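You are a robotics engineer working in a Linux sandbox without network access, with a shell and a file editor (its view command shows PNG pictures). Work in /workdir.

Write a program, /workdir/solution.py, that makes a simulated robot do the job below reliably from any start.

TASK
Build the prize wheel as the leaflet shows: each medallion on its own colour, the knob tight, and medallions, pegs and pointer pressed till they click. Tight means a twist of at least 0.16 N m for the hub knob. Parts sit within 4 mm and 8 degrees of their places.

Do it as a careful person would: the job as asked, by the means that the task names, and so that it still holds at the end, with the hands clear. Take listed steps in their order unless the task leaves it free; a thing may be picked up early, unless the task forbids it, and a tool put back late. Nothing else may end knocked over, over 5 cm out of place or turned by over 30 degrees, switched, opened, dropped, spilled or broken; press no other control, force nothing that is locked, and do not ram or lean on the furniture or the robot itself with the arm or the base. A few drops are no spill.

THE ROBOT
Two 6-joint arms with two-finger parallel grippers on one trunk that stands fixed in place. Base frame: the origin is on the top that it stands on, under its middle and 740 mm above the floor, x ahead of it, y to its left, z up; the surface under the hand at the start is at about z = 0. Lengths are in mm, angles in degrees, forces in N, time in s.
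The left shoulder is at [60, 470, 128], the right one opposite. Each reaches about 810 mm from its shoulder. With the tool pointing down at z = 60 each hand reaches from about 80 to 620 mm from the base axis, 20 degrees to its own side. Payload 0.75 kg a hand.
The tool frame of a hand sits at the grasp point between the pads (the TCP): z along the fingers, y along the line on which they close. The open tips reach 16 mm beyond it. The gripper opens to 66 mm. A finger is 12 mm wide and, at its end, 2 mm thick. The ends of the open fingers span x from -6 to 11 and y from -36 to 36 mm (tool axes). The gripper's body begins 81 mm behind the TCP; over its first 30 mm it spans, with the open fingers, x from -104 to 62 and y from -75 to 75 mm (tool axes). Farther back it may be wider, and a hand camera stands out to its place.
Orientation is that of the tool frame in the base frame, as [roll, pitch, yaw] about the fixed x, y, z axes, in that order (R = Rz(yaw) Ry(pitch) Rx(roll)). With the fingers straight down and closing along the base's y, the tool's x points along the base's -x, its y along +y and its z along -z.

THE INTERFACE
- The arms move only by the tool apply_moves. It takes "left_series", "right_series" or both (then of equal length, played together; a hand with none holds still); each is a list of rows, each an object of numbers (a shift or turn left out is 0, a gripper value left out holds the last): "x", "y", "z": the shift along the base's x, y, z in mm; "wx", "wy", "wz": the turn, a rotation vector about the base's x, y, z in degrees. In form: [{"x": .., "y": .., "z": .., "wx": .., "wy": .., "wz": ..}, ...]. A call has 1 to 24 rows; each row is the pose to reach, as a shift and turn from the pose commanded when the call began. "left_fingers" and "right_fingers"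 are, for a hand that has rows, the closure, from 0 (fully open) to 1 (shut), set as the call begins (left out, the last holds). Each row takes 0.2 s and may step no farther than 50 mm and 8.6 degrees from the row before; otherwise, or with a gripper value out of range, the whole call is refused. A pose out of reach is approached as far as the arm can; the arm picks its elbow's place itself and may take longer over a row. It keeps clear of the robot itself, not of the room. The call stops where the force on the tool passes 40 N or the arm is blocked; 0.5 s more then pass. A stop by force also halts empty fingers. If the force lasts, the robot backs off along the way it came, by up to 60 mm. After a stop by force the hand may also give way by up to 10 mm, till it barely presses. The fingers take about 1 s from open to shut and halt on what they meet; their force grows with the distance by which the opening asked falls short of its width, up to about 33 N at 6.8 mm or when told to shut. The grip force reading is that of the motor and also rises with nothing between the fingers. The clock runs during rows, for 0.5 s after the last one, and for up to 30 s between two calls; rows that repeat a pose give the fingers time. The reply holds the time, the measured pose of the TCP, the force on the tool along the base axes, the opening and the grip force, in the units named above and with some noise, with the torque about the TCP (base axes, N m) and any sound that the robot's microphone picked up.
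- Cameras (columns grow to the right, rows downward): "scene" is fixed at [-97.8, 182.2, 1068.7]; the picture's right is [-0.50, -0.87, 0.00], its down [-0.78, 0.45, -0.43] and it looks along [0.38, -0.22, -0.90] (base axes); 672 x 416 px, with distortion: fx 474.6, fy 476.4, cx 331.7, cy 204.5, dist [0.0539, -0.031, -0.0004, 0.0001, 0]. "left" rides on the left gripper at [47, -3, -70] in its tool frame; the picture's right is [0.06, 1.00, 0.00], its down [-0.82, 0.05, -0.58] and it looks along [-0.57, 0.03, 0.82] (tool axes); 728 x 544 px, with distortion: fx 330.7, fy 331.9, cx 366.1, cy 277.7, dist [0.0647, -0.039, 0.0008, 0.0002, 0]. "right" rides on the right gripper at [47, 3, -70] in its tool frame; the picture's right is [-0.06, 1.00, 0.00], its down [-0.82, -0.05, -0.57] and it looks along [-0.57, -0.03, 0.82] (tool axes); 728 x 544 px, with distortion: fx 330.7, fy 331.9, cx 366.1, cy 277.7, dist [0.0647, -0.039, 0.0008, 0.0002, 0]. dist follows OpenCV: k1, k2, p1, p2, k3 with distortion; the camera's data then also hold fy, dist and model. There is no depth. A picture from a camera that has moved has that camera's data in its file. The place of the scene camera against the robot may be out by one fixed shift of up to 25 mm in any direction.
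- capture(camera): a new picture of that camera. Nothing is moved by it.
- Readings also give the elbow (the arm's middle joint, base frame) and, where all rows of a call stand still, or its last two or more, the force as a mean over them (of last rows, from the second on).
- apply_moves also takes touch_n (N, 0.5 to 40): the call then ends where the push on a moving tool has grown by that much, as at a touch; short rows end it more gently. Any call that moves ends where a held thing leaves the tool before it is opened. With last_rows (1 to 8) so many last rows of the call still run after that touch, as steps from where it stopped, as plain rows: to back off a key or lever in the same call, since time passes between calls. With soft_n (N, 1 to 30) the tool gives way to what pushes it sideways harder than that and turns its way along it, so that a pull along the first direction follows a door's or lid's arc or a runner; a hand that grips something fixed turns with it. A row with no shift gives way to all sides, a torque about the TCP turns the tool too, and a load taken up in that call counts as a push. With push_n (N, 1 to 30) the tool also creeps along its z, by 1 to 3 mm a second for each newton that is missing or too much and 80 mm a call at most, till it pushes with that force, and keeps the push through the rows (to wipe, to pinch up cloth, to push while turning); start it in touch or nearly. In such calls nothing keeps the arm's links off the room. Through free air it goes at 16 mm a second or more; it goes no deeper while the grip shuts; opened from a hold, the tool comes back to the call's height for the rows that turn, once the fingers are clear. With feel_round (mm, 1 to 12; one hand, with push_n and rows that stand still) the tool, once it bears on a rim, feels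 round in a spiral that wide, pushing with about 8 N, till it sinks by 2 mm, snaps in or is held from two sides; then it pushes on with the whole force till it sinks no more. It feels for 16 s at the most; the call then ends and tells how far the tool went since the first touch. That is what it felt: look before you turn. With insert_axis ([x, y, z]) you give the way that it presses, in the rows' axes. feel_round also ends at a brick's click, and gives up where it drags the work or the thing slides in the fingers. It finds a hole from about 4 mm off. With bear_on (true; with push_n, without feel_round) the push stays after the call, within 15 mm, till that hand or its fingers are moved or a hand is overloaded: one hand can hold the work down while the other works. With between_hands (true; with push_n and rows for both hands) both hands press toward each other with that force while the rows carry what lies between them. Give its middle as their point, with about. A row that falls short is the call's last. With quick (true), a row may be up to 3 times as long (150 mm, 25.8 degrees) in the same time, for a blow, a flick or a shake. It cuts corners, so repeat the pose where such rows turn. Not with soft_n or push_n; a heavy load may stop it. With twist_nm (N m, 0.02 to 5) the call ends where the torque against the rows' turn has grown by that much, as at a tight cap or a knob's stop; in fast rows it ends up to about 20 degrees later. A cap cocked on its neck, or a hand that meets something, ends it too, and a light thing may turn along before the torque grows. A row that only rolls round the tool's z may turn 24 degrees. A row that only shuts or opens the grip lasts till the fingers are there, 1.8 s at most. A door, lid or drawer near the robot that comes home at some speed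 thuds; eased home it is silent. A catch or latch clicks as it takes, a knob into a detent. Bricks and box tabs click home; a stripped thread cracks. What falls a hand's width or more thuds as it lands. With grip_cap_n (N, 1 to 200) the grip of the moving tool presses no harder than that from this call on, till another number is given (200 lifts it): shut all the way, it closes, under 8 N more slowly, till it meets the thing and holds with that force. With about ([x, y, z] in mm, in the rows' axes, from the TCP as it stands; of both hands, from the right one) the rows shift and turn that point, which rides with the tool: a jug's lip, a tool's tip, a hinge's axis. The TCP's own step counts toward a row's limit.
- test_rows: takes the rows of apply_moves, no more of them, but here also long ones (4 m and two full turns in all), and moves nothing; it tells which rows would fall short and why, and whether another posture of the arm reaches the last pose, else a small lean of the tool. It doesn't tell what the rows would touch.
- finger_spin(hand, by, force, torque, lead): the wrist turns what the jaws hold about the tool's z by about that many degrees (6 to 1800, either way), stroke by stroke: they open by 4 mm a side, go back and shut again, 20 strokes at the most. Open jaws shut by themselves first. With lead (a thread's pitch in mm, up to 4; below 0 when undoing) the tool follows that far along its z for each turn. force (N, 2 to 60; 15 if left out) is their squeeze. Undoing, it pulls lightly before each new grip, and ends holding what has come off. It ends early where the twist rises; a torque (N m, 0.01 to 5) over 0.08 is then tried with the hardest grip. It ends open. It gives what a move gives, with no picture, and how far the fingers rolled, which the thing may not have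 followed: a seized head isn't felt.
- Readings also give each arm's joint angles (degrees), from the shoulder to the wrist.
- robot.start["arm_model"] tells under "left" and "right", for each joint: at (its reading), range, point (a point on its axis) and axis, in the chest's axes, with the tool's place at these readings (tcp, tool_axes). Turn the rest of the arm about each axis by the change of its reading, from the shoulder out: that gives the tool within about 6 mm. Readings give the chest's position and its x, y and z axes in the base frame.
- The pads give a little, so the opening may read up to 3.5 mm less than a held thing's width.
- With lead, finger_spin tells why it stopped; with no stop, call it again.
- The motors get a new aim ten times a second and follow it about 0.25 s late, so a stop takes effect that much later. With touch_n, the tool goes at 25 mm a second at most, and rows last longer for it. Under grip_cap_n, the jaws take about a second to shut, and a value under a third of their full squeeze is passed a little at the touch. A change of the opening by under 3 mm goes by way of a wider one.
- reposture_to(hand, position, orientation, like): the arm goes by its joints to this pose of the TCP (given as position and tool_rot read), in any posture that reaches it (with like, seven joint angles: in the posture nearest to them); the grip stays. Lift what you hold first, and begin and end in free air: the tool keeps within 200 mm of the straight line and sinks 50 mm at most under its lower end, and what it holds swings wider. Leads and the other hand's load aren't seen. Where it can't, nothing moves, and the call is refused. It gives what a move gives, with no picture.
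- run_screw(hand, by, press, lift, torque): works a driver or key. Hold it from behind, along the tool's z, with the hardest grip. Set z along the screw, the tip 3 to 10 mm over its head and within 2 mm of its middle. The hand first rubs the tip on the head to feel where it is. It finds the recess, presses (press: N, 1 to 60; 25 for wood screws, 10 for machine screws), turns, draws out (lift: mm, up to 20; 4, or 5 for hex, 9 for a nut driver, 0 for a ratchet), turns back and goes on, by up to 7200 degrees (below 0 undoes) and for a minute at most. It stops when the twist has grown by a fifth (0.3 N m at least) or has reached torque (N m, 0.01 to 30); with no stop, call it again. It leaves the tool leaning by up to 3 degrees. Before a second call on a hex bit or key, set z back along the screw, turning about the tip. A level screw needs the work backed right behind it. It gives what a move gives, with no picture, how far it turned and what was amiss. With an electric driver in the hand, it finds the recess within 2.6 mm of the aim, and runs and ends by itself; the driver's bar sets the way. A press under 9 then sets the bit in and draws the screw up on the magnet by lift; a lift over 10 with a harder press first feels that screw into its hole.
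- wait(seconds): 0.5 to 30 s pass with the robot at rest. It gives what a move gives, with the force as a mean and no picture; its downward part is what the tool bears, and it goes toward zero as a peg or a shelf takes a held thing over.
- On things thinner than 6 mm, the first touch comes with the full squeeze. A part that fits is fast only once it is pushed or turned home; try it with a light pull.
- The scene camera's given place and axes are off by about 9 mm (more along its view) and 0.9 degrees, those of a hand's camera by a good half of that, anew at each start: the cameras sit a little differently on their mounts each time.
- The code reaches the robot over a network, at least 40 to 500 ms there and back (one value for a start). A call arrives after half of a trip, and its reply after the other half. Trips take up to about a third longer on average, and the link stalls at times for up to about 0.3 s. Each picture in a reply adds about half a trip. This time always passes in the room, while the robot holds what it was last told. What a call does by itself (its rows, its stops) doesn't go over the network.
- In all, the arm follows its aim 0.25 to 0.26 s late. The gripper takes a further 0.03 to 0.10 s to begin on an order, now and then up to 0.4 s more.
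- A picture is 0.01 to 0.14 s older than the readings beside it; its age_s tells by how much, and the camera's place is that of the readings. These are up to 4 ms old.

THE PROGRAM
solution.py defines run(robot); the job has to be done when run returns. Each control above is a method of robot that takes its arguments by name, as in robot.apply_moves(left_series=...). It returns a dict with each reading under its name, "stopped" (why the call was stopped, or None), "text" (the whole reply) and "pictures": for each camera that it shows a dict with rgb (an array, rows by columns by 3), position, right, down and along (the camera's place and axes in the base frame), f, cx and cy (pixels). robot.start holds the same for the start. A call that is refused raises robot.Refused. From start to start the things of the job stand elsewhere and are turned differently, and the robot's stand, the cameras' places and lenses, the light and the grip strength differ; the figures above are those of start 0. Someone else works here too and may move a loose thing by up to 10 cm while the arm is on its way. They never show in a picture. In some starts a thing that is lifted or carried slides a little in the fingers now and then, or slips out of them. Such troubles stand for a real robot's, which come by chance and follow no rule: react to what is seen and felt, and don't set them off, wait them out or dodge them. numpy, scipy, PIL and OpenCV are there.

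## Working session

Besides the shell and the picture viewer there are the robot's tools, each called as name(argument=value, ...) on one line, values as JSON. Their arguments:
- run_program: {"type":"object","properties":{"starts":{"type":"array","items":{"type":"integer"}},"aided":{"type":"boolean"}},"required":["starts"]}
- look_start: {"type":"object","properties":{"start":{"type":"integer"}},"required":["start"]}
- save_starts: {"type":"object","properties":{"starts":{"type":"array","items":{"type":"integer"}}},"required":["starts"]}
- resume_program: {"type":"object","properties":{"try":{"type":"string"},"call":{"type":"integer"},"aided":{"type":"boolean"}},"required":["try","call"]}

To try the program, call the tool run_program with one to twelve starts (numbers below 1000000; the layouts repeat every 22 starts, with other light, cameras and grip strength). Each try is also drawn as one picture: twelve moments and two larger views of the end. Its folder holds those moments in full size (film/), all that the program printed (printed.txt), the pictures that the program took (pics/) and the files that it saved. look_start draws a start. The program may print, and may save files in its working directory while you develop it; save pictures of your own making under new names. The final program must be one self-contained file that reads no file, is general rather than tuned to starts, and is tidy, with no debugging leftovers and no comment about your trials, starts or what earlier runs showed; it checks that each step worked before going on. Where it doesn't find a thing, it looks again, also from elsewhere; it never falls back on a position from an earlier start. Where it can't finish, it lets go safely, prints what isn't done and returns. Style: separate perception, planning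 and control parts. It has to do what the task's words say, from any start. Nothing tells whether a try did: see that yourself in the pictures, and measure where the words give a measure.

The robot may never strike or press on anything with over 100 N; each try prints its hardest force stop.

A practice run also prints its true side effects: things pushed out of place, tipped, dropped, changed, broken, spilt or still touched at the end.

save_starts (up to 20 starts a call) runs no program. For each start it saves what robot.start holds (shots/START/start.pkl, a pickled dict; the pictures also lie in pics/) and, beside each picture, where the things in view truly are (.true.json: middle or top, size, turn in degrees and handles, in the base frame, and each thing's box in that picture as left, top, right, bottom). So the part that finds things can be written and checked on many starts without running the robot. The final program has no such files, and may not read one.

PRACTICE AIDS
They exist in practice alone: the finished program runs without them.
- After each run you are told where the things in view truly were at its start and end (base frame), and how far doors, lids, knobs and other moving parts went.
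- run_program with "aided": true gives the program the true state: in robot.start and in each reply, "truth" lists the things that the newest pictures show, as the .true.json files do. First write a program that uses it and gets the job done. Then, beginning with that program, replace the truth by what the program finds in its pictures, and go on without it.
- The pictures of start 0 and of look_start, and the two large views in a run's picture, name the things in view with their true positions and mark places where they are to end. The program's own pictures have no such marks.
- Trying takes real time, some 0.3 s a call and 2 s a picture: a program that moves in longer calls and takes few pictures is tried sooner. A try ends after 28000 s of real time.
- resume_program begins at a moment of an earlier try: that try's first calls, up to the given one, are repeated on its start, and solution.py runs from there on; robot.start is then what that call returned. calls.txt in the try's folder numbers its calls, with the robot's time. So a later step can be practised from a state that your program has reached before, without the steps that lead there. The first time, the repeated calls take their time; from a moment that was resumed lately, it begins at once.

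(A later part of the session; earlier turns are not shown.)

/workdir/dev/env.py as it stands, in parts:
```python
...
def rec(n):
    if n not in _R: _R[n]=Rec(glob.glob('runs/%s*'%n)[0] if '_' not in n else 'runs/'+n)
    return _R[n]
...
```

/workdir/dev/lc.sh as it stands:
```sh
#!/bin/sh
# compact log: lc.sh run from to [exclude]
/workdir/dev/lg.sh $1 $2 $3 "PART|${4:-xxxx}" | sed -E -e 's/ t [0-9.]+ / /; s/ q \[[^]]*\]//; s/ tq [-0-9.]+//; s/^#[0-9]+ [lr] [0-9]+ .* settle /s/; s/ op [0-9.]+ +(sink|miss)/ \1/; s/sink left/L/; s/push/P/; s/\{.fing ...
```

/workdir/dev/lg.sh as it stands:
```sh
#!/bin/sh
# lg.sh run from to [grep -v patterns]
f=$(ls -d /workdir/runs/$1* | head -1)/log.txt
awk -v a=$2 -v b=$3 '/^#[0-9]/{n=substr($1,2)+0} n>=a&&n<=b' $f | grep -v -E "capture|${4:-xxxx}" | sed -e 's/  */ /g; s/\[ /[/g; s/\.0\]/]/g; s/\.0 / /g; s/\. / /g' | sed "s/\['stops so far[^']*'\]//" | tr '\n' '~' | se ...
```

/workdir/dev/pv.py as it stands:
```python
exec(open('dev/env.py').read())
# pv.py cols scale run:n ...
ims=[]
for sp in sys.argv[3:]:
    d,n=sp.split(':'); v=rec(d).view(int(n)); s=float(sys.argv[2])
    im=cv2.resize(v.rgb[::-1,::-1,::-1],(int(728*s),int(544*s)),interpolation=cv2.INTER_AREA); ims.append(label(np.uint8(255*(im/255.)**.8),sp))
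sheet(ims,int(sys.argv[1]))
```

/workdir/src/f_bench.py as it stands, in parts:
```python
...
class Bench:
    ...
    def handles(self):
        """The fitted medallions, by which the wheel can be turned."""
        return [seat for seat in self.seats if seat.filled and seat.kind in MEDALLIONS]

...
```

```bash
cd /workdir && dev/lc.sh 035_start1 385 397 | cut -c1-250; python3 - <<'E'
exec(open('dev/env.py').read())
R=rec('035_start1')
for m in R.meta:
    if m['n'] in (364,369,387,392,412): print(m['n'],[(t['name'][:5],t['centre'],t['yaw'],t['tilt']) for t in m['truth'] if t['name'][:5] in('green','prize')])
E
python3 dev/pv.py 2 .8 035_start1:369 035_start1:387; for s in 2 21; do grep -B3 "heard: snap" runs/035_start$s/log.txt | grep -E "sink left" | awk '{print $3}' | tr '\n' ' '; echo;  grep -A1 "heard: snap" runs/035_start$s/log.txt | grep -E "sink left" | awk '{print $3"/"$5}' | tr '\n' ' '; echo; grep -E "^LEG" runs/035_start$s/log.txt | grep -E "medal|peg" | grep seat | sed -E "s/.*\('(.)[a-z]*', (-?[0-9]+).*/\1\2/" | tr '\n' ' '; echo; done
```

```text
#385 r 2 go s[0.3 -1.3 -5.9]
 HOLD 0.80 [-0.6 -0.1 -0.7 0.1 -0.8] 0.80 [-0.5 -0.1 -1 0.1 -0.8] ERR [5.7 0.3 0.5] tilt 0/1 sight Wheel doubt 7 m 106 sh 0.52 [0.1 0.9 1.1 0.1 -0.3 7.2] LINE way [0.6 13.2 -28.9] target [368.8 101 43.2] sh 0.52
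#388 r 3 go s[-0.3 -2.1 -1.6] s[1.5 1 4] s[0.5 -0.4 -0.5]
 HOLD 0.80 [-0.3 0.1 -0.9 -0.1 -0.2] 0.81 [-0.1 0.1 -1.4 -0 -0.3] ERR [5.6 -1.2 1.2] tilt 0/0 sight Wheel doubt 1.1 m 77 sh 0.45 [-0.2 -0.3 0.2 -0 0.1 0] LINE way [-0.6 0.6 0.6] target [368.7 100.7 43.3] sh 0.45 L 19.4 P -4.1
#393 r 4 [368.1 94.3 73.5] f [-0.4 -1.5 2.7] L 11.2 P 2.2
#394 r 4 [367.6 94.2 69.3] f [-6.6 -11 4.8] L 7 P 3.1
#395 r 4 [367.6 94.8 69.3] f [-4.1 -6.7 6.6] L 7 P 4.9
#396 r 4 [367.9 96.3 68.8] f [1.5 1.1 11.8] L 6.5 P 6.3
#397 r 4 [368.3 96.8 68.6] f [-6.8 -11.3 12.9] L 6.2 P 6.4
364 [('prize', [309.0, 109.0, 50.0], -135.0, 0), ('green', [363.0, 92.0, 102.0], 41.0, 1)]
369 [('prize', [309.0, 109.0, 50.0], -135.0, 0), ('green', [363.0, 94.0, 68.0], 41.0, 1)]
387 [('prize', [309.0, 110.0, 50.0], -128.0, 0), ('green', [363.0, 88.0, 96.0], 41.0, 1)]
392 [('prize', [309.0, 110.0, 50.0], -128.0, 0), ('green', [364.0, 102.0, 66.0], 41.0, 0)]
412 [('prize', [309.0, 110.0, 50.0], -121.0, 0), ('green', [479.0, -403.0, 52.0], -109.0, 1)]
11.2 6.6 9.3 5.9 5.0 19.6 7.8 11.1 7.1 8.9 5.4 19.7 7.0 9.0 7.5 8.8 7.1 7.8 6.3 10.1 8.6 7.5 6.2 8.5 7.1 14.0 9.4 
5.6/3.6 5.0/3.9 5.5/1.6 6.1/2.9 5.3/2.8 5.3/1.8 2.9/3.1 2.9/3.1 2.5/4.6 4.6/3.5 2.4/6.3 2.8/4.1 7.3/2.1 
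r10 l10 r10 r10 r10 r10 r10 r10 r10 r0 r10 r10 r10 
5.9 5.8 7.6 5.9 20.4 8.1 21.2 9.4 5.5 5.3 
5.8/21.9 5.8/6.3 6.1/1.6 6.2/0.6 5.3/7.3 
r10 l20 r20 r10 r10 r10 r20 r30 r30 r30 r-20 r-20 r40 
```

View /workdir/out/a.png

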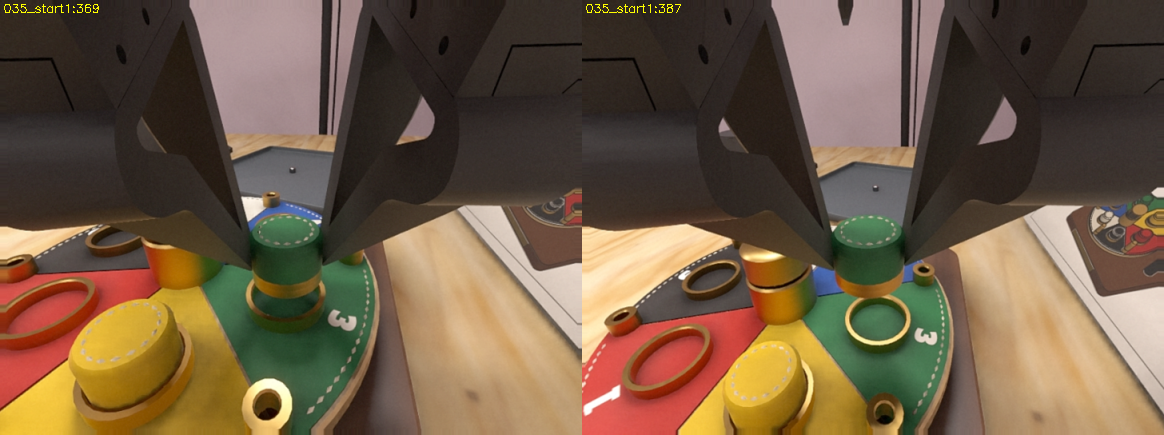

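```bash
cd /workdir && grep -E "^(LEG|SETB)" runs/035_start21/log.txt | sed -n '4,40p' | cut -c1-135 | sed 's/medallion//; s/\.0//g'; dev/lc.sh 035_start21 474 478; dev/lg.sh 035_start21 510 521 sight | cut -c1-150;  dev/lg.sh 035_start21 278 296 'sight|settle' | grep sink | cut -c1-130
```

```text
LEG #240 knob [140.3 -14.7 34.6] up 1 cost 0.2 ('left', 0, 0) op 54 54 seat [211.6 102.9 67] turn 0
LEG #331 red  [223.2 -227.5 14.5] up 1 cost 0.1 ('right', 10, 0) op 48 48 seat [185.1 54.6 41.8] turn 0
SETBACK #351 the red  is not where it was seen
LEG #351 white  [360.4 -89 10.5] up 1 cost 0.7 ('left', 20, 0) op 39 48 seat [182.8 149.8 41.8] turn 0
LEG #388 green  [177.4 -202.5 14.5] up 1 cost 0.3 ('right', 20, 0) op 48 48 seat [265.8 105.3 41.8] turn 0
LEG #415 yellow  [201.7 -275.7 14.5] up 1 cost 0.1 ('right', 10, 0) op 48 48 seat [232 53.3 41.8] turn 0
LEG #442 red  [276.2 -279.7 14.5] up 1 cost 0.1 ('right', 10, 0) op 48 48 seat [172 65.8 41.8] turn 0
LEG #463 blue  [61.9 -235.5 10.5] up 1 cost 0.5 ('right', 10, 0) op 48 48 seat [196.9 51.5 41.8] turn -150
SETBACK #477 the wheel is not where it was
LEG #477 blue  [61.9 -235.5 10.5] up 1 cost 0.6 ('right', 20, 0) op 48 48 seat [200.2 51.8 41.8] turn 0
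LEG #509 black  [185.9 -403.5 10.5] up 1 cost 0.6 ('right', 30, 0) op 48 48 seat [263 120.6 41.8] turn 0
SETBACK #514 the right arm was held up
LEG #516 black  [186.5 -403.3 9.5] up 1 cost 0.9 ('right', 30, 0) op 48 48 seat [263 120.6 41.8] turn 0
SETBACK #521 the right arm was held up
LEG #523 black  [187 -402.8 9.8] up 1 cost 1.2 ('right', 30, 0) op 48 39 seat [263 120.6 41.8] turn 0
SETBACK #528 the right arm was held up
LEG #530 black  [186.9 -402.5 9.9] up 1 cost 1.5 ('right', -20, 0) op 48 48 seat [263 120.6 41.8] turn 0
SETBACK #531 the right arm was held up
LEG #533 black  [186.9 -402.5 9.9] up 1 cost 2.3 ('right', -20, 0) op 48 48 seat [263 120.6 41.8] turn 0
SETBACK #537 the right arm was held up
LEG #539 black  [187.2 -403 9.9] up 1 cost 2.1 ('right', 40, 0) op 48 48 seat [263 120.6 41.8] turn 0
SETBACK #544 the right arm was held up
#474 l 4 go sight Wheel doubt 7 m 12 sh 0.06 [0.3 0 -1.2 0 -0 4.7]
#476 l 18 go sight Plate doubt 3.5 m 143 sh 0.70 [0.8 1.6 -0.2 -0 0 -0] sight Plate doubt 75.3 m 143 sh 0.70 [2.2 3.5 -2 -0.1 0 -0.1] sight Plate doubt 3.5 m 124 sh 0.60 [-1.4 -0.7 -0.3 -0 -0 -0.1] sight Plate doubt 75.3 m 124 sh 0.61 [-1.7 -1 0.1 -0 -0 -0.2] sight Wheel doubt 3.5 m 11 sh 0.04 [0.9 0.8 0.4 0 -0 -0.2] sight Wheel
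SETBACK #477 the wheel is not where it was
LEG #477 blue medallion [61.9 -235.5 10.5] up 1 cost 0.6 ('right', 20, 0) op 48 48 seat [200.2 51.8 41.8] turn 0
#478 r 15 go
#510 r 24 {'fingers': 0.27} t 1191.5 [211.5 -347.4 155.3] f [2.7 5.7 1.1] tq 0.11 op 48.3 
#511 r 6 {'fingers': 0.27} t 1193.8 [189.3 -407.3 97.3] f [0.6 0.3 4.1] tq 0.02 op 48.3 ["right hand out of reach, approached as far as the arm can: r
#512 r 8 t 1196.4 [188.9 -406.2 96.9] f [3.3 4.9 -0.1] tq -0.01 op 48.3  settle [2.9 1.5 22.1]
 EXAM 0.83 0.66 [0.6 0.1 -1 -0.2 0 -0.4] ERR [4.5 1.7 -1.5] tilt 0/0
#514 r 8 t 1198.8 [187.8 -407.1 96.3] f [3 0.2 2.4] tq 0 op 48.3 ["right hand out of reach, approached as far as the arm can: row 2 (row 2: the arm wo
SETBACK #514 the right arm was held up
#515 r 1 t 1200 [187.7 -407.1 96.2] f [0 -0.2 2.3] tq 0.01 op 48.3 
#516 r 2 t 1201.4 [186.7 -408.1 113.6] f [0.7 -1.7 -4.7] tq -0.03 op 48.3  miss [-0.9 -1 -1.2] q [47 -18 137 -13 87 156.]
LEG #516 black medallion [186.5 -403.3 9.5] up 1 cost 0.9 ('right', 30, 0) op 48 48 seat [263 120.6 41.8] turn 0
#517 r 24 {'fingers': 0.27} t 1206.9 [175.7 -412 88.9] f [-0.1 0.6 3.8] tq -0.04 op 48.3 ["right hand out of reach, approached as far as the arm can: 
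#518 r 18 {'fingers': 0.27} t 1208.1 [175.5 -412 88.8] f [-0.2 1.3 3.6] tq -0.05 op 48.3 ["right hand out of reach, approached as far as the arm can: 
#519 r 8 t 1209.4 [175.7 -412.7 88.9] f [2.6 2.3 -3.1] tq 0.05 op 48.3 ["right hand out of reach, approached as far as the arm can: row 2 (row 2: the 
 EXAM 0.82 0.78 [0.7 0.5 0.3 -0.1 -0.7 0.6] ERR [5 2.2 -1.2] tilt 0/0
#521 r 24 t 1213.9 [175.6 -414.9 88.7] f [2.3 3.7 6.8] tq -0.19 op 48.6 ["right hand out of reach, approached as far as the arm can: row 12 (row 12: t
SETBACK #521 the right arm was held up
```

```bash
cd /workdir && ls && ls src dev && wc -l src/*.py && cat src/a_geometry.py src/b_kinematics.py src/c_shapes.py
```

```text
dev
out
pics
runs
shots
solution.py
src
start0
dev:
an1.py
an10.py
an11.py
an12.py
an13.py
an14.py
an15.py
an16.py
an17.py
an18.py
an2.py
an3.py
an4.py
an5.py
an6.py
an7.py
an8.py
an9.py
b1.py
b2.py
b3.py
build.sh
col1.py
col2.py
col3.py
det1.py
det2.py
ed.py
env.py
hook.py
lab.py
lc.sh
lg.sh
lib0.py
mo.py
mont.py
mont2.py
mv.py
pl1.py
plot.py
pv.py
src_v1
t1.py
t2.py
t3.py
vis0.py
vis1.py
x1.py
x2.py
x3.py
x4.py
x5.py
x6.py

src:
a_geometry.py
b_kinematics.py
c_shapes.py
d_vision.py
e_parts.py
f_bench.py
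g_planning.py
h_control.py
i_job.py
    98 src/a_geometry.py
    88 src/b_kinematics.py
   257 src/c_shapes.py
   378 src/d_vision.py
   116 src/e_parts.py
   261 src/f_bench.py
   324 src/g_planning.py
   186 src/h_control.py
   402 src/i_job.py
  2110 total
import itertools
from dataclasses import dataclass, replace
from functools import cached_property, lru_cache

import cv2
import numpy as np
from scipy.linalg import block_diag
from scipy.ndimage import gaussian_filter, maximum_filter
from scipy.spatial.transform import Rotation

# =============================================================================================
# Geometry. Lengths are in mm, angles in degrees, poses are 4 x 4 matrices.
# =============================================================================================

UP = np.array([0.0, 0.0, 1.0])


def rot(vector):
    return cv2.Rodrigues(np.radians(np.array(vector, float)))[0]


def rotvec(matrix):
    return Rotation.from_matrix(matrix[:3, :3]).as_rotvec(degrees=True)


def pose(position=(0, 0, 0), axes=None):
    result = np.eye(4)
    result[:3, 3] = position
    if axes is not None:
        result[:3, :3] = axes
    return result


def nudge(vector):
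    """The pose made of a shift (first three numbers) and a rotation vector (last three)."""
    return pose(vector[:3], rot(vector[3:]))


def inverse(frame):
    return pose(-frame[:3, :3].T @ frame[:3, 3], frame[:3, :3].T)


def carry(frame, points):
    return np.asarray(points, float) @ frame[:3, :3].T + frame[:3, 3]


def shifted(frame, shift):
    return pose(frame[:3, 3] + shift, frame[:3, :3])


def turned(frame, turn, about):
    """The frame after a turn (rotation vector) about a point, both in the parent's axes."""
    return pose(about, rot(turn)) @ pose(-np.asarray(about, float)) @ frame


def gap(goal, frame):
    """Shift and turn, in the parent's axes, that lead from the frame to the goal."""
    return np.r_[goal[:3, 3] - frame[:3, 3], rotvec(goal[:3, :3] @ frame[:3, :3].T)]


def length(vectors):
    return np.linalg.norm(vectors, axis=-1)


def unit(vectors):
    return vectors / (length(vectors)[..., None] + 1e-12)


def polar(radius, angle, z=0.0):
    return np.array([radius * np.cos(np.radians(angle)), radius * np.sin(np.radians(angle)), z])


def heading(vector):
    return np.degrees(np.arctan2(vector[1], vector[0]))


def wrap(angle, period=360):
    return (angle + period / 2) % period - period / 2


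def swing(source, target):
    """The shortest turn that takes one direction to another."""
    axis = np.cross(source, target)
    return unit(axis) * np.degrees(np.arctan2(length(axis), np.dot(source, target)))


def level(position, yaw=0.0):
    return pose(position, rot([0, 0, yaw]))


def spokes(count):
    angles = np.arange(count) * 2 * np.pi / count
    return np.c_[np.cos(angles), np.sin(angles), np.zeros(count)]


def lathe(*profile, at=(0, 0, 0)):
    """Corner points of a convex solid of revolution, given as (radius, height) pairs."""
    return np.vstack([spokes(32) * radius + UP * z for radius, z in profile]) + at


def offset(frame, other):
    """The nudge that leads from a frame to another."""
    relative = inverse(frame) @ other
    return np.r_[relative[:3, 3], rotvec(relative)]


def transfer(source, target):
    """The matrix that turns a small nudge of one frame into that of a frame fixed to it."""
    relative = inverse(target) @ source
    axes = relative[:3, :3]
    lever = np.radians(np.cross(relative[:3, 3], axes.T).T)
    return np.block([[axes, lever], [np.zeros((3, 3)), axes]])


def grid(xs, ys, z=0.0):
    return np.stack(np.meshgrid(xs, ys, [z], indexing="ij"), -1).reshape(-1, 3)


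def hand_axes(yaw, lean=0.0):
    """Tool axes with the fingers down, facing `yaw`, their tips leaning ahead by `lean`."""
    return rot([0, 0, yaw]) @ rot([0, 180 - lean, 0])


class Linkage:
    """Kinematics of one arm. Joint angles are signed alike for both arms."""

    MOVING = [0, 1, 3, 4, 5, 6]

    def __init__(self, model, chest):
        points = np.array(model["point"])[self.MOVING]
        axes = np.array(model["axis"])[self.MOVING]
        upper, fore, hand = points[2] - points[1], points[4] - points[2], model["tcp"] - points[4]
        self.shoulder = points[1] + chest
        self.upper, self.fore, self.hand = length(np.array([upper, fore, hand]))
        self.signs = np.sign([axes[0, 2], 1, 1, axes[3] @ fore, 1, axes[5] @ hand])
        self.crank = swing(UP, upper) @ axes[1] - model["at"][1]
        self.low, self.high = np.array(model["range"])[self.MOVING].T

    def chain(self, joints):
        """The tool's pose, a point on each joint's axis, and those axes."""
        waist = rot([0, 0, joints[0]])
        elbow = self.shoulder + waist @ rot([0, joints[1] + self.crank, 0])[:, 2] * self.upper
        fore = waist @ rot([0, joints[1] + joints[2] - 90, 0]) @ rot([joints[3], 0, 0])
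        wrist = elbow + fore[:, 0] * self.fore
        tool = fore @ rot([0, joints[4] + 90, 0]) @ rot([0, 0, joints[5]])
        points = np.array([self.shoulder, self.shoulder, elbow, wrist, wrist, wrist])
        axes = np.array([UP, waist[:, 1], waist[:, 1], fore[:, 0], fore[:, 1], tool[:, 2]])
        return pose(wrist + tool[:, 2] * self.hand, tool), points, axes

    def tool(self, joints):
        return self.chain(joints)[0]

    def jacobian(self, joints):
        """The nudge of the tool for one degree of each joint."""
        tool, points, axes = self.chain(joints)
        shifts = np.radians(np.cross(axes, tool[:3, 3] - points))
        return np.hstack([shifts @ tool[:3, :3], axes @ tool[:3, :3]]).T

    def burden(self, joints):
        """How much the arm's weight loads each joint; about 1 in a middling posture."""
        tool, points, axes = self.chain(joints)
        shares = np.array([[0, 0, 1], [.3, .5, .2], [0, .75, .25], [0, 0, 1], [0, 0, 1], [0, 0, 1]])
        centres = shares @ np.array([points[2], points[3], tool[:3, 3]])
        return -np.cross(axes, centres - points)[:, 2] / 300

    def solve(self, tool, margin=0.0):
        """Joint angles for a tool pose, so far inside their ranges, or None."""
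        wrist = tool[:3, 3] - tool[:3, 2] * self.hand - self.shoulder
        span = length(wrist)
        if not 60 < span < self.upper + self.fore - 1 - margin:
            return None
        inner = np.arccos((self.upper ** 2 + span ** 2 - self.fore ** 2) / (2 * self.upper * span))
        outer = np.arccos((self.fore ** 2 + span ** 2 - self.upper ** 2) / (2 * self.fore * span))
        upper, fore = np.degrees(np.arccos(wrist[2] / span) + np.array([-inner, outer]))
        rest = rot([0, 90 - fore, 0]) @ rot([0, 0, -heading(wrist)]) @ tool[:3, :3]
        twist, spin = heading([-rest[2, 2], rest[1, 2]]), heading([-rest[0, 0], rest[0, 1]])
        bend = np.degrees(np.arccos(np.clip(rest[0, 2], -1, 1)))
        joints = np.array([heading(wrist), upper - self.crank, fore - upper + self.crank,
                           twist, bend, spin])
        inside = np.all((joints > self.low + margin) & (joints < self.high - margin))
        return joints if inside else None

    def sharpen(self, joints, tool):
        """Rough joint angles, mended so that they give the tool's pose."""
        jacobian, miss = self.jacobian(joints), offset(self.tool(joints), tool)
        return joints + np.linalg.solve(jacobian.T @ jacobian + np.eye(6) / 100, jacobian.T @ miss)


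# =============================================================================================
# Shapes: what the kit's pieces and the robot's fingers look like.
# =============================================================================================

# For each colour its tone (see `tone`) less that of the table's wood, and how far it scatters.
TONES = {"wood": [(0, 0, -.02), (.07, .09, .11)], "grey": [(-.2, .37, -.21), (.07, .07, .1)],
         "brown": [(.11, .15, -.22), (.08, .08, .1)], "brass": [(.08, -.36, -.26), (.16, .22, .22)],
         "red": [(.9, .23, -.25), (.2, .12, .17)], "yellow": [(-.09, -.55, -.02), (.09, .27, .12)],
         "green": [(-.77, -.11, -.25), (.2, .12, .17)], "blue": [(-.54, .9, -.2), (.15, .15, .17)],
         "white": [(-.18, .31, .12), (.09, .08, .12)], "black": [(-.08, .25, -.52), (.09, .13, .15)]}
SECTORS = ["red", "yellow", "green", "blue", "white", "black"]

WIDE_OPEN = 66.0
PAD, TIP = 3.3, 16.0  # tool x of the middle of the fingers, tool z of their ends
GRIP = np.array([PAD, 0, TIP - 5])  # the point of the tool at which parts are pinched
REST = np.array([0.0, -30, 112, 0, 98, 0])  # a folded posture with the hand high

AXLE_AT, POST_AT = pose([-20, 0, 22]), pose([102, 0, 22])  # on the base


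def slab(half_x, half_y, corner, *heights):
    """Corner points of a plate with rounded corners."""
    arcs = spokes(32) @ rot([0, 0, 1e-3])
    ring = arcs * corner + np.sign(arcs) * [half_x - corner, half_y - corner, 0]
    return np.vstack([ring * [1, side, 1] + UP * z for z in heights for side in (1, -1)])


def silhouette(corners, eye, toward, count):
    """Points along the outline of a convex solid, with directions along it and out of it."""
    local = (corners - eye) @ rot(swing(UP, toward))
    flat = (local[:, :2] / local[:, 2:]).astype(np.float32)
    ring = corners[cv2.convexHull(flat, returnPoints=False)[:, 0]]
    sides = np.roll(ring, -1, 0) - ring
    ends = np.cumsum(length(sides))
    places = (np.arange(count) + 0.5) * ends[-1] / count
    index = np.searchsorted(ends, places)
    along = unit(sides)[index]
    points = (ring + sides)[index] + along * (places - ends[index])[:, None]
    out = unit(np.cross(along, points - eye))
    return points, along, out * np.sign(np.sum(out * (points - corners.mean(0)), 1))[:, None]


@dataclass
class Block:
    """An obstacle: a box with rounded corners that stands on its frame."""
    frame: np.ndarray
    half_x: float
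    half_y: float
    height: float
    corner: float = 0.0


def drum(at, radius, height):
    return Block(pose(at), radius, radius, height, radius)


@dataclass
class Edges:
    """Points on a shape's edges. Inside lies `paint`: colours, "darker", or None for any change."""
    points: np.ndarray
    along: np.ndarray
    out: np.ndarray
    width: np.ndarray = 3.0
    paint: np.ndarray = None


class Plate:
    """A flat thing that is darker than the table: the base or a tray."""

    def __init__(self, half_x, half_y, corner, floor, rim, colour, fittings=()):
        self.size, self.floor = np.array([half_x, half_y, rim]), floor
        self.corners = slab(half_x, half_y, corner, 1, rim)
        square = spokes(32) / np.abs(spokes(32)).max(1, keepdims=True)
        self.patches = [(square * (self.size + margin) + UP * rim * share, name)
                        for margin, share, name in [(-60, 1, colour), (-28, 1, colour),
                                                    (-8, 1, colour), (10, .5, "wood"),
                                                    (22, .5, "wood")]]
        self.blocks = [Block(np.eye(4), half_x, half_y, floor, corner), *fittings]
        for side in (1, -1) if rim > floor else ():
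            self.blocks += [Block(pose([side * (half_x - 2), 0, 0]), 3, half_y, rim + 1, 3),
                            Block(pose([0, side * (half_y - 2), 0]), half_x, 3, rim + 1, 3)]

    def edges(self, view, frame):
        outline = silhouette(self.corners, carry(inverse(frame), view.eye), UP, 200)
        return Edges(*outline, paint="darker")


class Leaflet:
    """The leaflet on its stand. Its frame lies at the middle of its foot; it leans back along x."""

    HALF_WIDTH, HEIGHT, LEAN = 210, 300, 30

    def __init__(self):
        self.slope = rot([0, self.LEAN - 90, 0])
        self.corners = grid((0, self.HEIGHT), (-self.HALF_WIDTH, self.HALF_WIDTH)) @ self.slope.T
        middle = pose(axes=self.slope) @ pose([self.HEIGHT / 2, 0, -150])
        self.blocks = [Block(middle, self.HEIGHT / 2, self.HALF_WIDTH, 150)]
        across = np.linspace(-1, 1, 15) * (self.HALF_WIDTH - 9)
        margins = np.vstack([grid([9, 20], across), grid(range(30, 300, 30), across[[0, -1]])])
        around = np.vstack([grid([-10, -25], across), grid([5], across[[0, -1]] * 1.15)])
        self.patches = [(margins @ self.slope.T, "white"), (around, "wood")]

    def edges(self, view, frame):
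        outline = silhouette(self.corners, carry(inverse(frame), view.eye), self.slope[:, 2], 200)
        return Edges(*outline, paint=view.colour(carry(frame, self.patches[0][0]))[None])


class Fingers:
    """The outline of both fingers as the hand's camera sees it, in the tool frame."""

    OUTLINE = np.array([[18.4, 150, -34], [18.4, 24.3, -34], [14.7, 15.7, -15], [8.67, 1.53, 16],
                        [8.67, 0, 16], [-1.27, -.05, 16], [-19.96, 5.14, -35.2], [-36.5, 9.8, -80],
                        [-36.5, 200, -80]])

    def __init__(self, opening):
        self.sides = [(self.OUTLINE + [0, opening / 2, 0]) * [1, side, 1] for side in (1, -1)]

    def edges(self, view, frame):
        rows = []
        for corners, side in zip(self.sides, (1, -1)):
            for first, count, out in ((2, 20, side), (4, 12, -side), (5, 20, -side)):
                run = corners[first + 1] - corners[first]
                rows += [(corners[first] + share * run, unit(run), (0, out, 0))
                         for share in np.linspace(.08, .92, count)]
        return Edges(*np.array(rows).transpose(1, 0, 2))


class Kind:
    """A sort of small part: convex solids, each with its colour, that stand on the origin.

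    It is held by its first solid, at the height `pinch`. Creases are circles that show on it:
    radius, height, and slope of the normal there."""

    def __init__(self, name, pinch, solids, creases=()):
        self.name, self.pinch, self.solids, self.creases = name, pinch, solids, creases
        self.corners = np.vstack([corners for corners, _ in solids])
        self.radius, _, self.height = solids[0][0].max(0)
        self.blocks = []
        for corners, _ in solids:
            half = np.ptp(corners, axis=0) / 2
            self.blocks.append(Block(pose(corners.min(0) + half * [1, 1, 0]), *half[:2],
                                     2 * half[2], half[:2].min()))

    def outlines(self, eye, spacing):
        """For each solid, the edge points that lie on the outline of the whole."""
        cones = [silhouette(corners, eye, unit(corners.mean(0) - eye),
                            int(2 * length(np.ptp(corners, axis=0)) / spacing) + 6)
                 for corners, _ in self.solids]
        for cone in cones:
            rows = np.array(cone)
            for other in cones:
                if other is not cone:
                    rows = rows[:, np.max((rows[0] - eye) @ other[2].T, 1) > .05]
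            yield rows

    def edges(self, view, frame):
        eye = carry(inverse(frame), view.eye)
        rows = list(self.outlines(eye, 1))
        for radius, z, slope in self.creases:
            out = spokes(int(6 * radius))
            points, (aside, upward, _) = out * radius + UP * z, polar(1, slope)
            shown = np.sum(unit(eye - points) * (out * aside + UP * upward), 1) > .25
            rows.append(np.array([points, np.cross(UP, out), out])[:, shown])
        return Edges(*np.hstack(rows))


class Wheel(Kind):
    """The wheel with its painted face, rings and sockets. Its x axis runs through the red sector.

    `fitted` gives the top and the radius of each part on it, which hides what lies behind."""

    RADIUS, FACE, PAINTED = 92.0, 8.8, 90.0
    RING_AT, RING_INNER, RING_OUTER, RING_TOP = 55.0, 14.0, 16.5, 14.8
    SOCKET_AT, SOCKET_OUTER, SOCKET_TOP = 82.0, 7.0, 17.0
    HUB, HUB_TOP = 17.0, 32.0

    def __init__(self, fitted=()):
        spots = [(28, 0), (33, 14), (33, -14), (48, 24), (48, -24), (62, 23), (62, -23),
                 (73, 17), (73, -17), (81, 12), (81, -12), (83, 20), (83, -20)]
        self.patches = [(np.array([polar(r, 60 * k + a, self.FACE) for r, a in spots]), name)
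                        for k, name in enumerate(SECTORS)]
        self.rings = [polar(self.RING_AT, 60 * k, self.RING_TOP) for k in range(6)]
        self.sockets = [polar(self.SOCKET_AT, 60 * k + 30, self.SOCKET_TOP) for k in range(6)]
        self.uprights = [(UP * (self.HUB_TOP - 3), 18)] + [(s - 2 * UP, 8.5) for s in self.sockets]
        self.uprights += fitted
        drums = [(self.HUB, UP * self.HUB_TOP), (self.RADIUS, UP * self.FACE)]
        drums += [(self.RING_OUTER, top) for top in self.rings]
        drums += [(self.SOCKET_OUTER, top) for top in self.sockets]
        super().__init__("wheel", 17, [(lathe((radius, -top[2]), (radius, 0), at=top), "brass")
                                       for radius, top in drums])

    def outlines(self, eye):
        def circle(centre, radius, count, outward, side, width):
            out = spokes(count)
            points = centre + out * radius
            shown = np.sum((eye - points) * out, 1) * side >= 0
            return np.c_[points, np.cross(UP, out), out * outward, np.full(count, width)][shown]

        yield circle(UP * self.FACE, self.PAINTED, 120, 1, 0, 6)
        yield circle(UP * self.HUB_TOP, self.HUB - .5, 36, -1, -1, 4)
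        for k, side in itertools.product(range(6), (1, -1)):
            along, out = polar(1, 30 + 60 * k), polar(side, 120 + 60 * k)
            yield np.array([np.r_[along * r + UP * self.FACE - out / 2, along, out, 4]
                            for r in np.linspace(22, 72, 14)])
        for ring in self.rings:
            yield circle(ring, self.RING_OUTER, 28, -1, -1, 2)
            yield circle(ring, self.RING_INNER, 28, 1, 1, 2)

    def edges(self, view, frame):
        eye = carry(inverse(frame), view.eye)
        rows = np.vstack(list(self.outlines(eye)))
        for top, radius in self.uprights:
            sight, apart = eye - rows[:, :3], top - rows[:, :3]
            limit = np.clip(apart[:, 2] / sight[:, 2], 0, 1)
            share = np.sum((apart * sight)[:, :2], 1) / np.sum(sight[:, :2] ** 2, 1)
            passing = length((apart - sight * np.clip(share, 0, limit)[:, None])[:, :2])
            rows = rows[(passing > radius) | (limit == 0)]
        inside = rows[:, :3] - rows[:, 6:9] - eye
        beneath = eye + inside * (self.FACE - eye[2]) / inside[:, 2:]
        paints = np.array([view.colour(carry(frame, spots)) for spots, _ in self.patches])
        sector = np.round(heading(beneath.T) / 60).astype(int) % 6
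        return Edges(rows[:, :3], rows[:, 3:6], rows[:, 6:9], rows[:, 9], paints[sector])


def flat(outline, height):
    return np.array([(x, y * side, z) for x, y in outline for side in (1, -1) for z in (0, height)])


BEARING = Kind("bearing", 7, [(lathe((26.5, 0), (27.2, 1), (27.2, 11), (26.5, 12)), "white")],
               [(6.6, 12, 90)])
KNOB = Kind("knob", 7, [(lathe((15.6, 0), (16.2, 1), (16.2, 12), (13.5, 16), (7, 18)), "brass")],
            [(16.2, 12, 0)])
MEDALLIONS = [Kind(name + " medallion", 15, [(lathe((13.05, 6.9), (13.05, 19.9), (12.1, 21)), name),
                                            (lathe((12.7, 0), (13.4, 1.2), (13.4, 6.9)), name)],
                   [(13.05, 6.9, 0), (12.1, 21, 45)]) for name in SECTORS]
PEG = Kind("peg", 18, [(lathe((5.95, 8.7), (5.95, 26.7), (4.8, 30)), "brass"),
                      (lathe((1.6, 0), (2.7, 1.2), (2.7, 8.7)), "brass")], [(4.8, 30, 30)])
SPACER = Kind("spacer", 42, [(lathe((8.4, 0), (8.9, 1), (8.9, 57), (8.4, 58)), "black")],
              [(4.4, 58, 90)])
POINTER = Kind("pointer", 12, [(lathe((10, 0), (10, 16.7), (5, 19)), "brass"),
                              (flat([(9, 4.9), (26.3, 4.9)], 4.2), "red"),
                              (flat([(26.3, 11.9), (50.2, 0)], 4.2), "red")], [(10, 16.7, 0)])
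KINDS = [BEARING, KNOB, *MEDALLIONS, PEG, SPACER, POINTER]

AXLE = Kind("axle", 0, [(lathe((6, 0), (6, 41), (4, 43)), "grey"),
                        (lathe((4, 43), (4, 51), (3, 52)), "grey")])
POST = Kind("post", 0, [(lathe((4, 0), (4, 67), (2.5, 69)), "grey")])
SOCKET = Kind("socket", 0, [(lathe((7, 0), (7, 8)), "brass")], [(7, 8, 45), (3.7, 8, 90)])
WHEEL, LEAFLET = Wheel(), Leaflet()
BASE = Plate(125, 105, 16, 22, 21.5, "brown",
             [drum(AXLE_AT[:3, 3], 6, 52), drum(POST_AT[:3, 3], 4, 69)])
WHEEL_TRAY = Plate(109, 109, 8.5, 4, 12, "grey")
PARTS_TRAY = Plate(144, 114, 8.5, 4, 12, "grey",
                   [drum([x, -82, 0], 8, 12) for x in range(-115, 116, 46)]
                   + [drum([x, y, 0], 3, 9) for x, y in ((-110, 82), (16, 82), (94, 82), (87, 1))])
```

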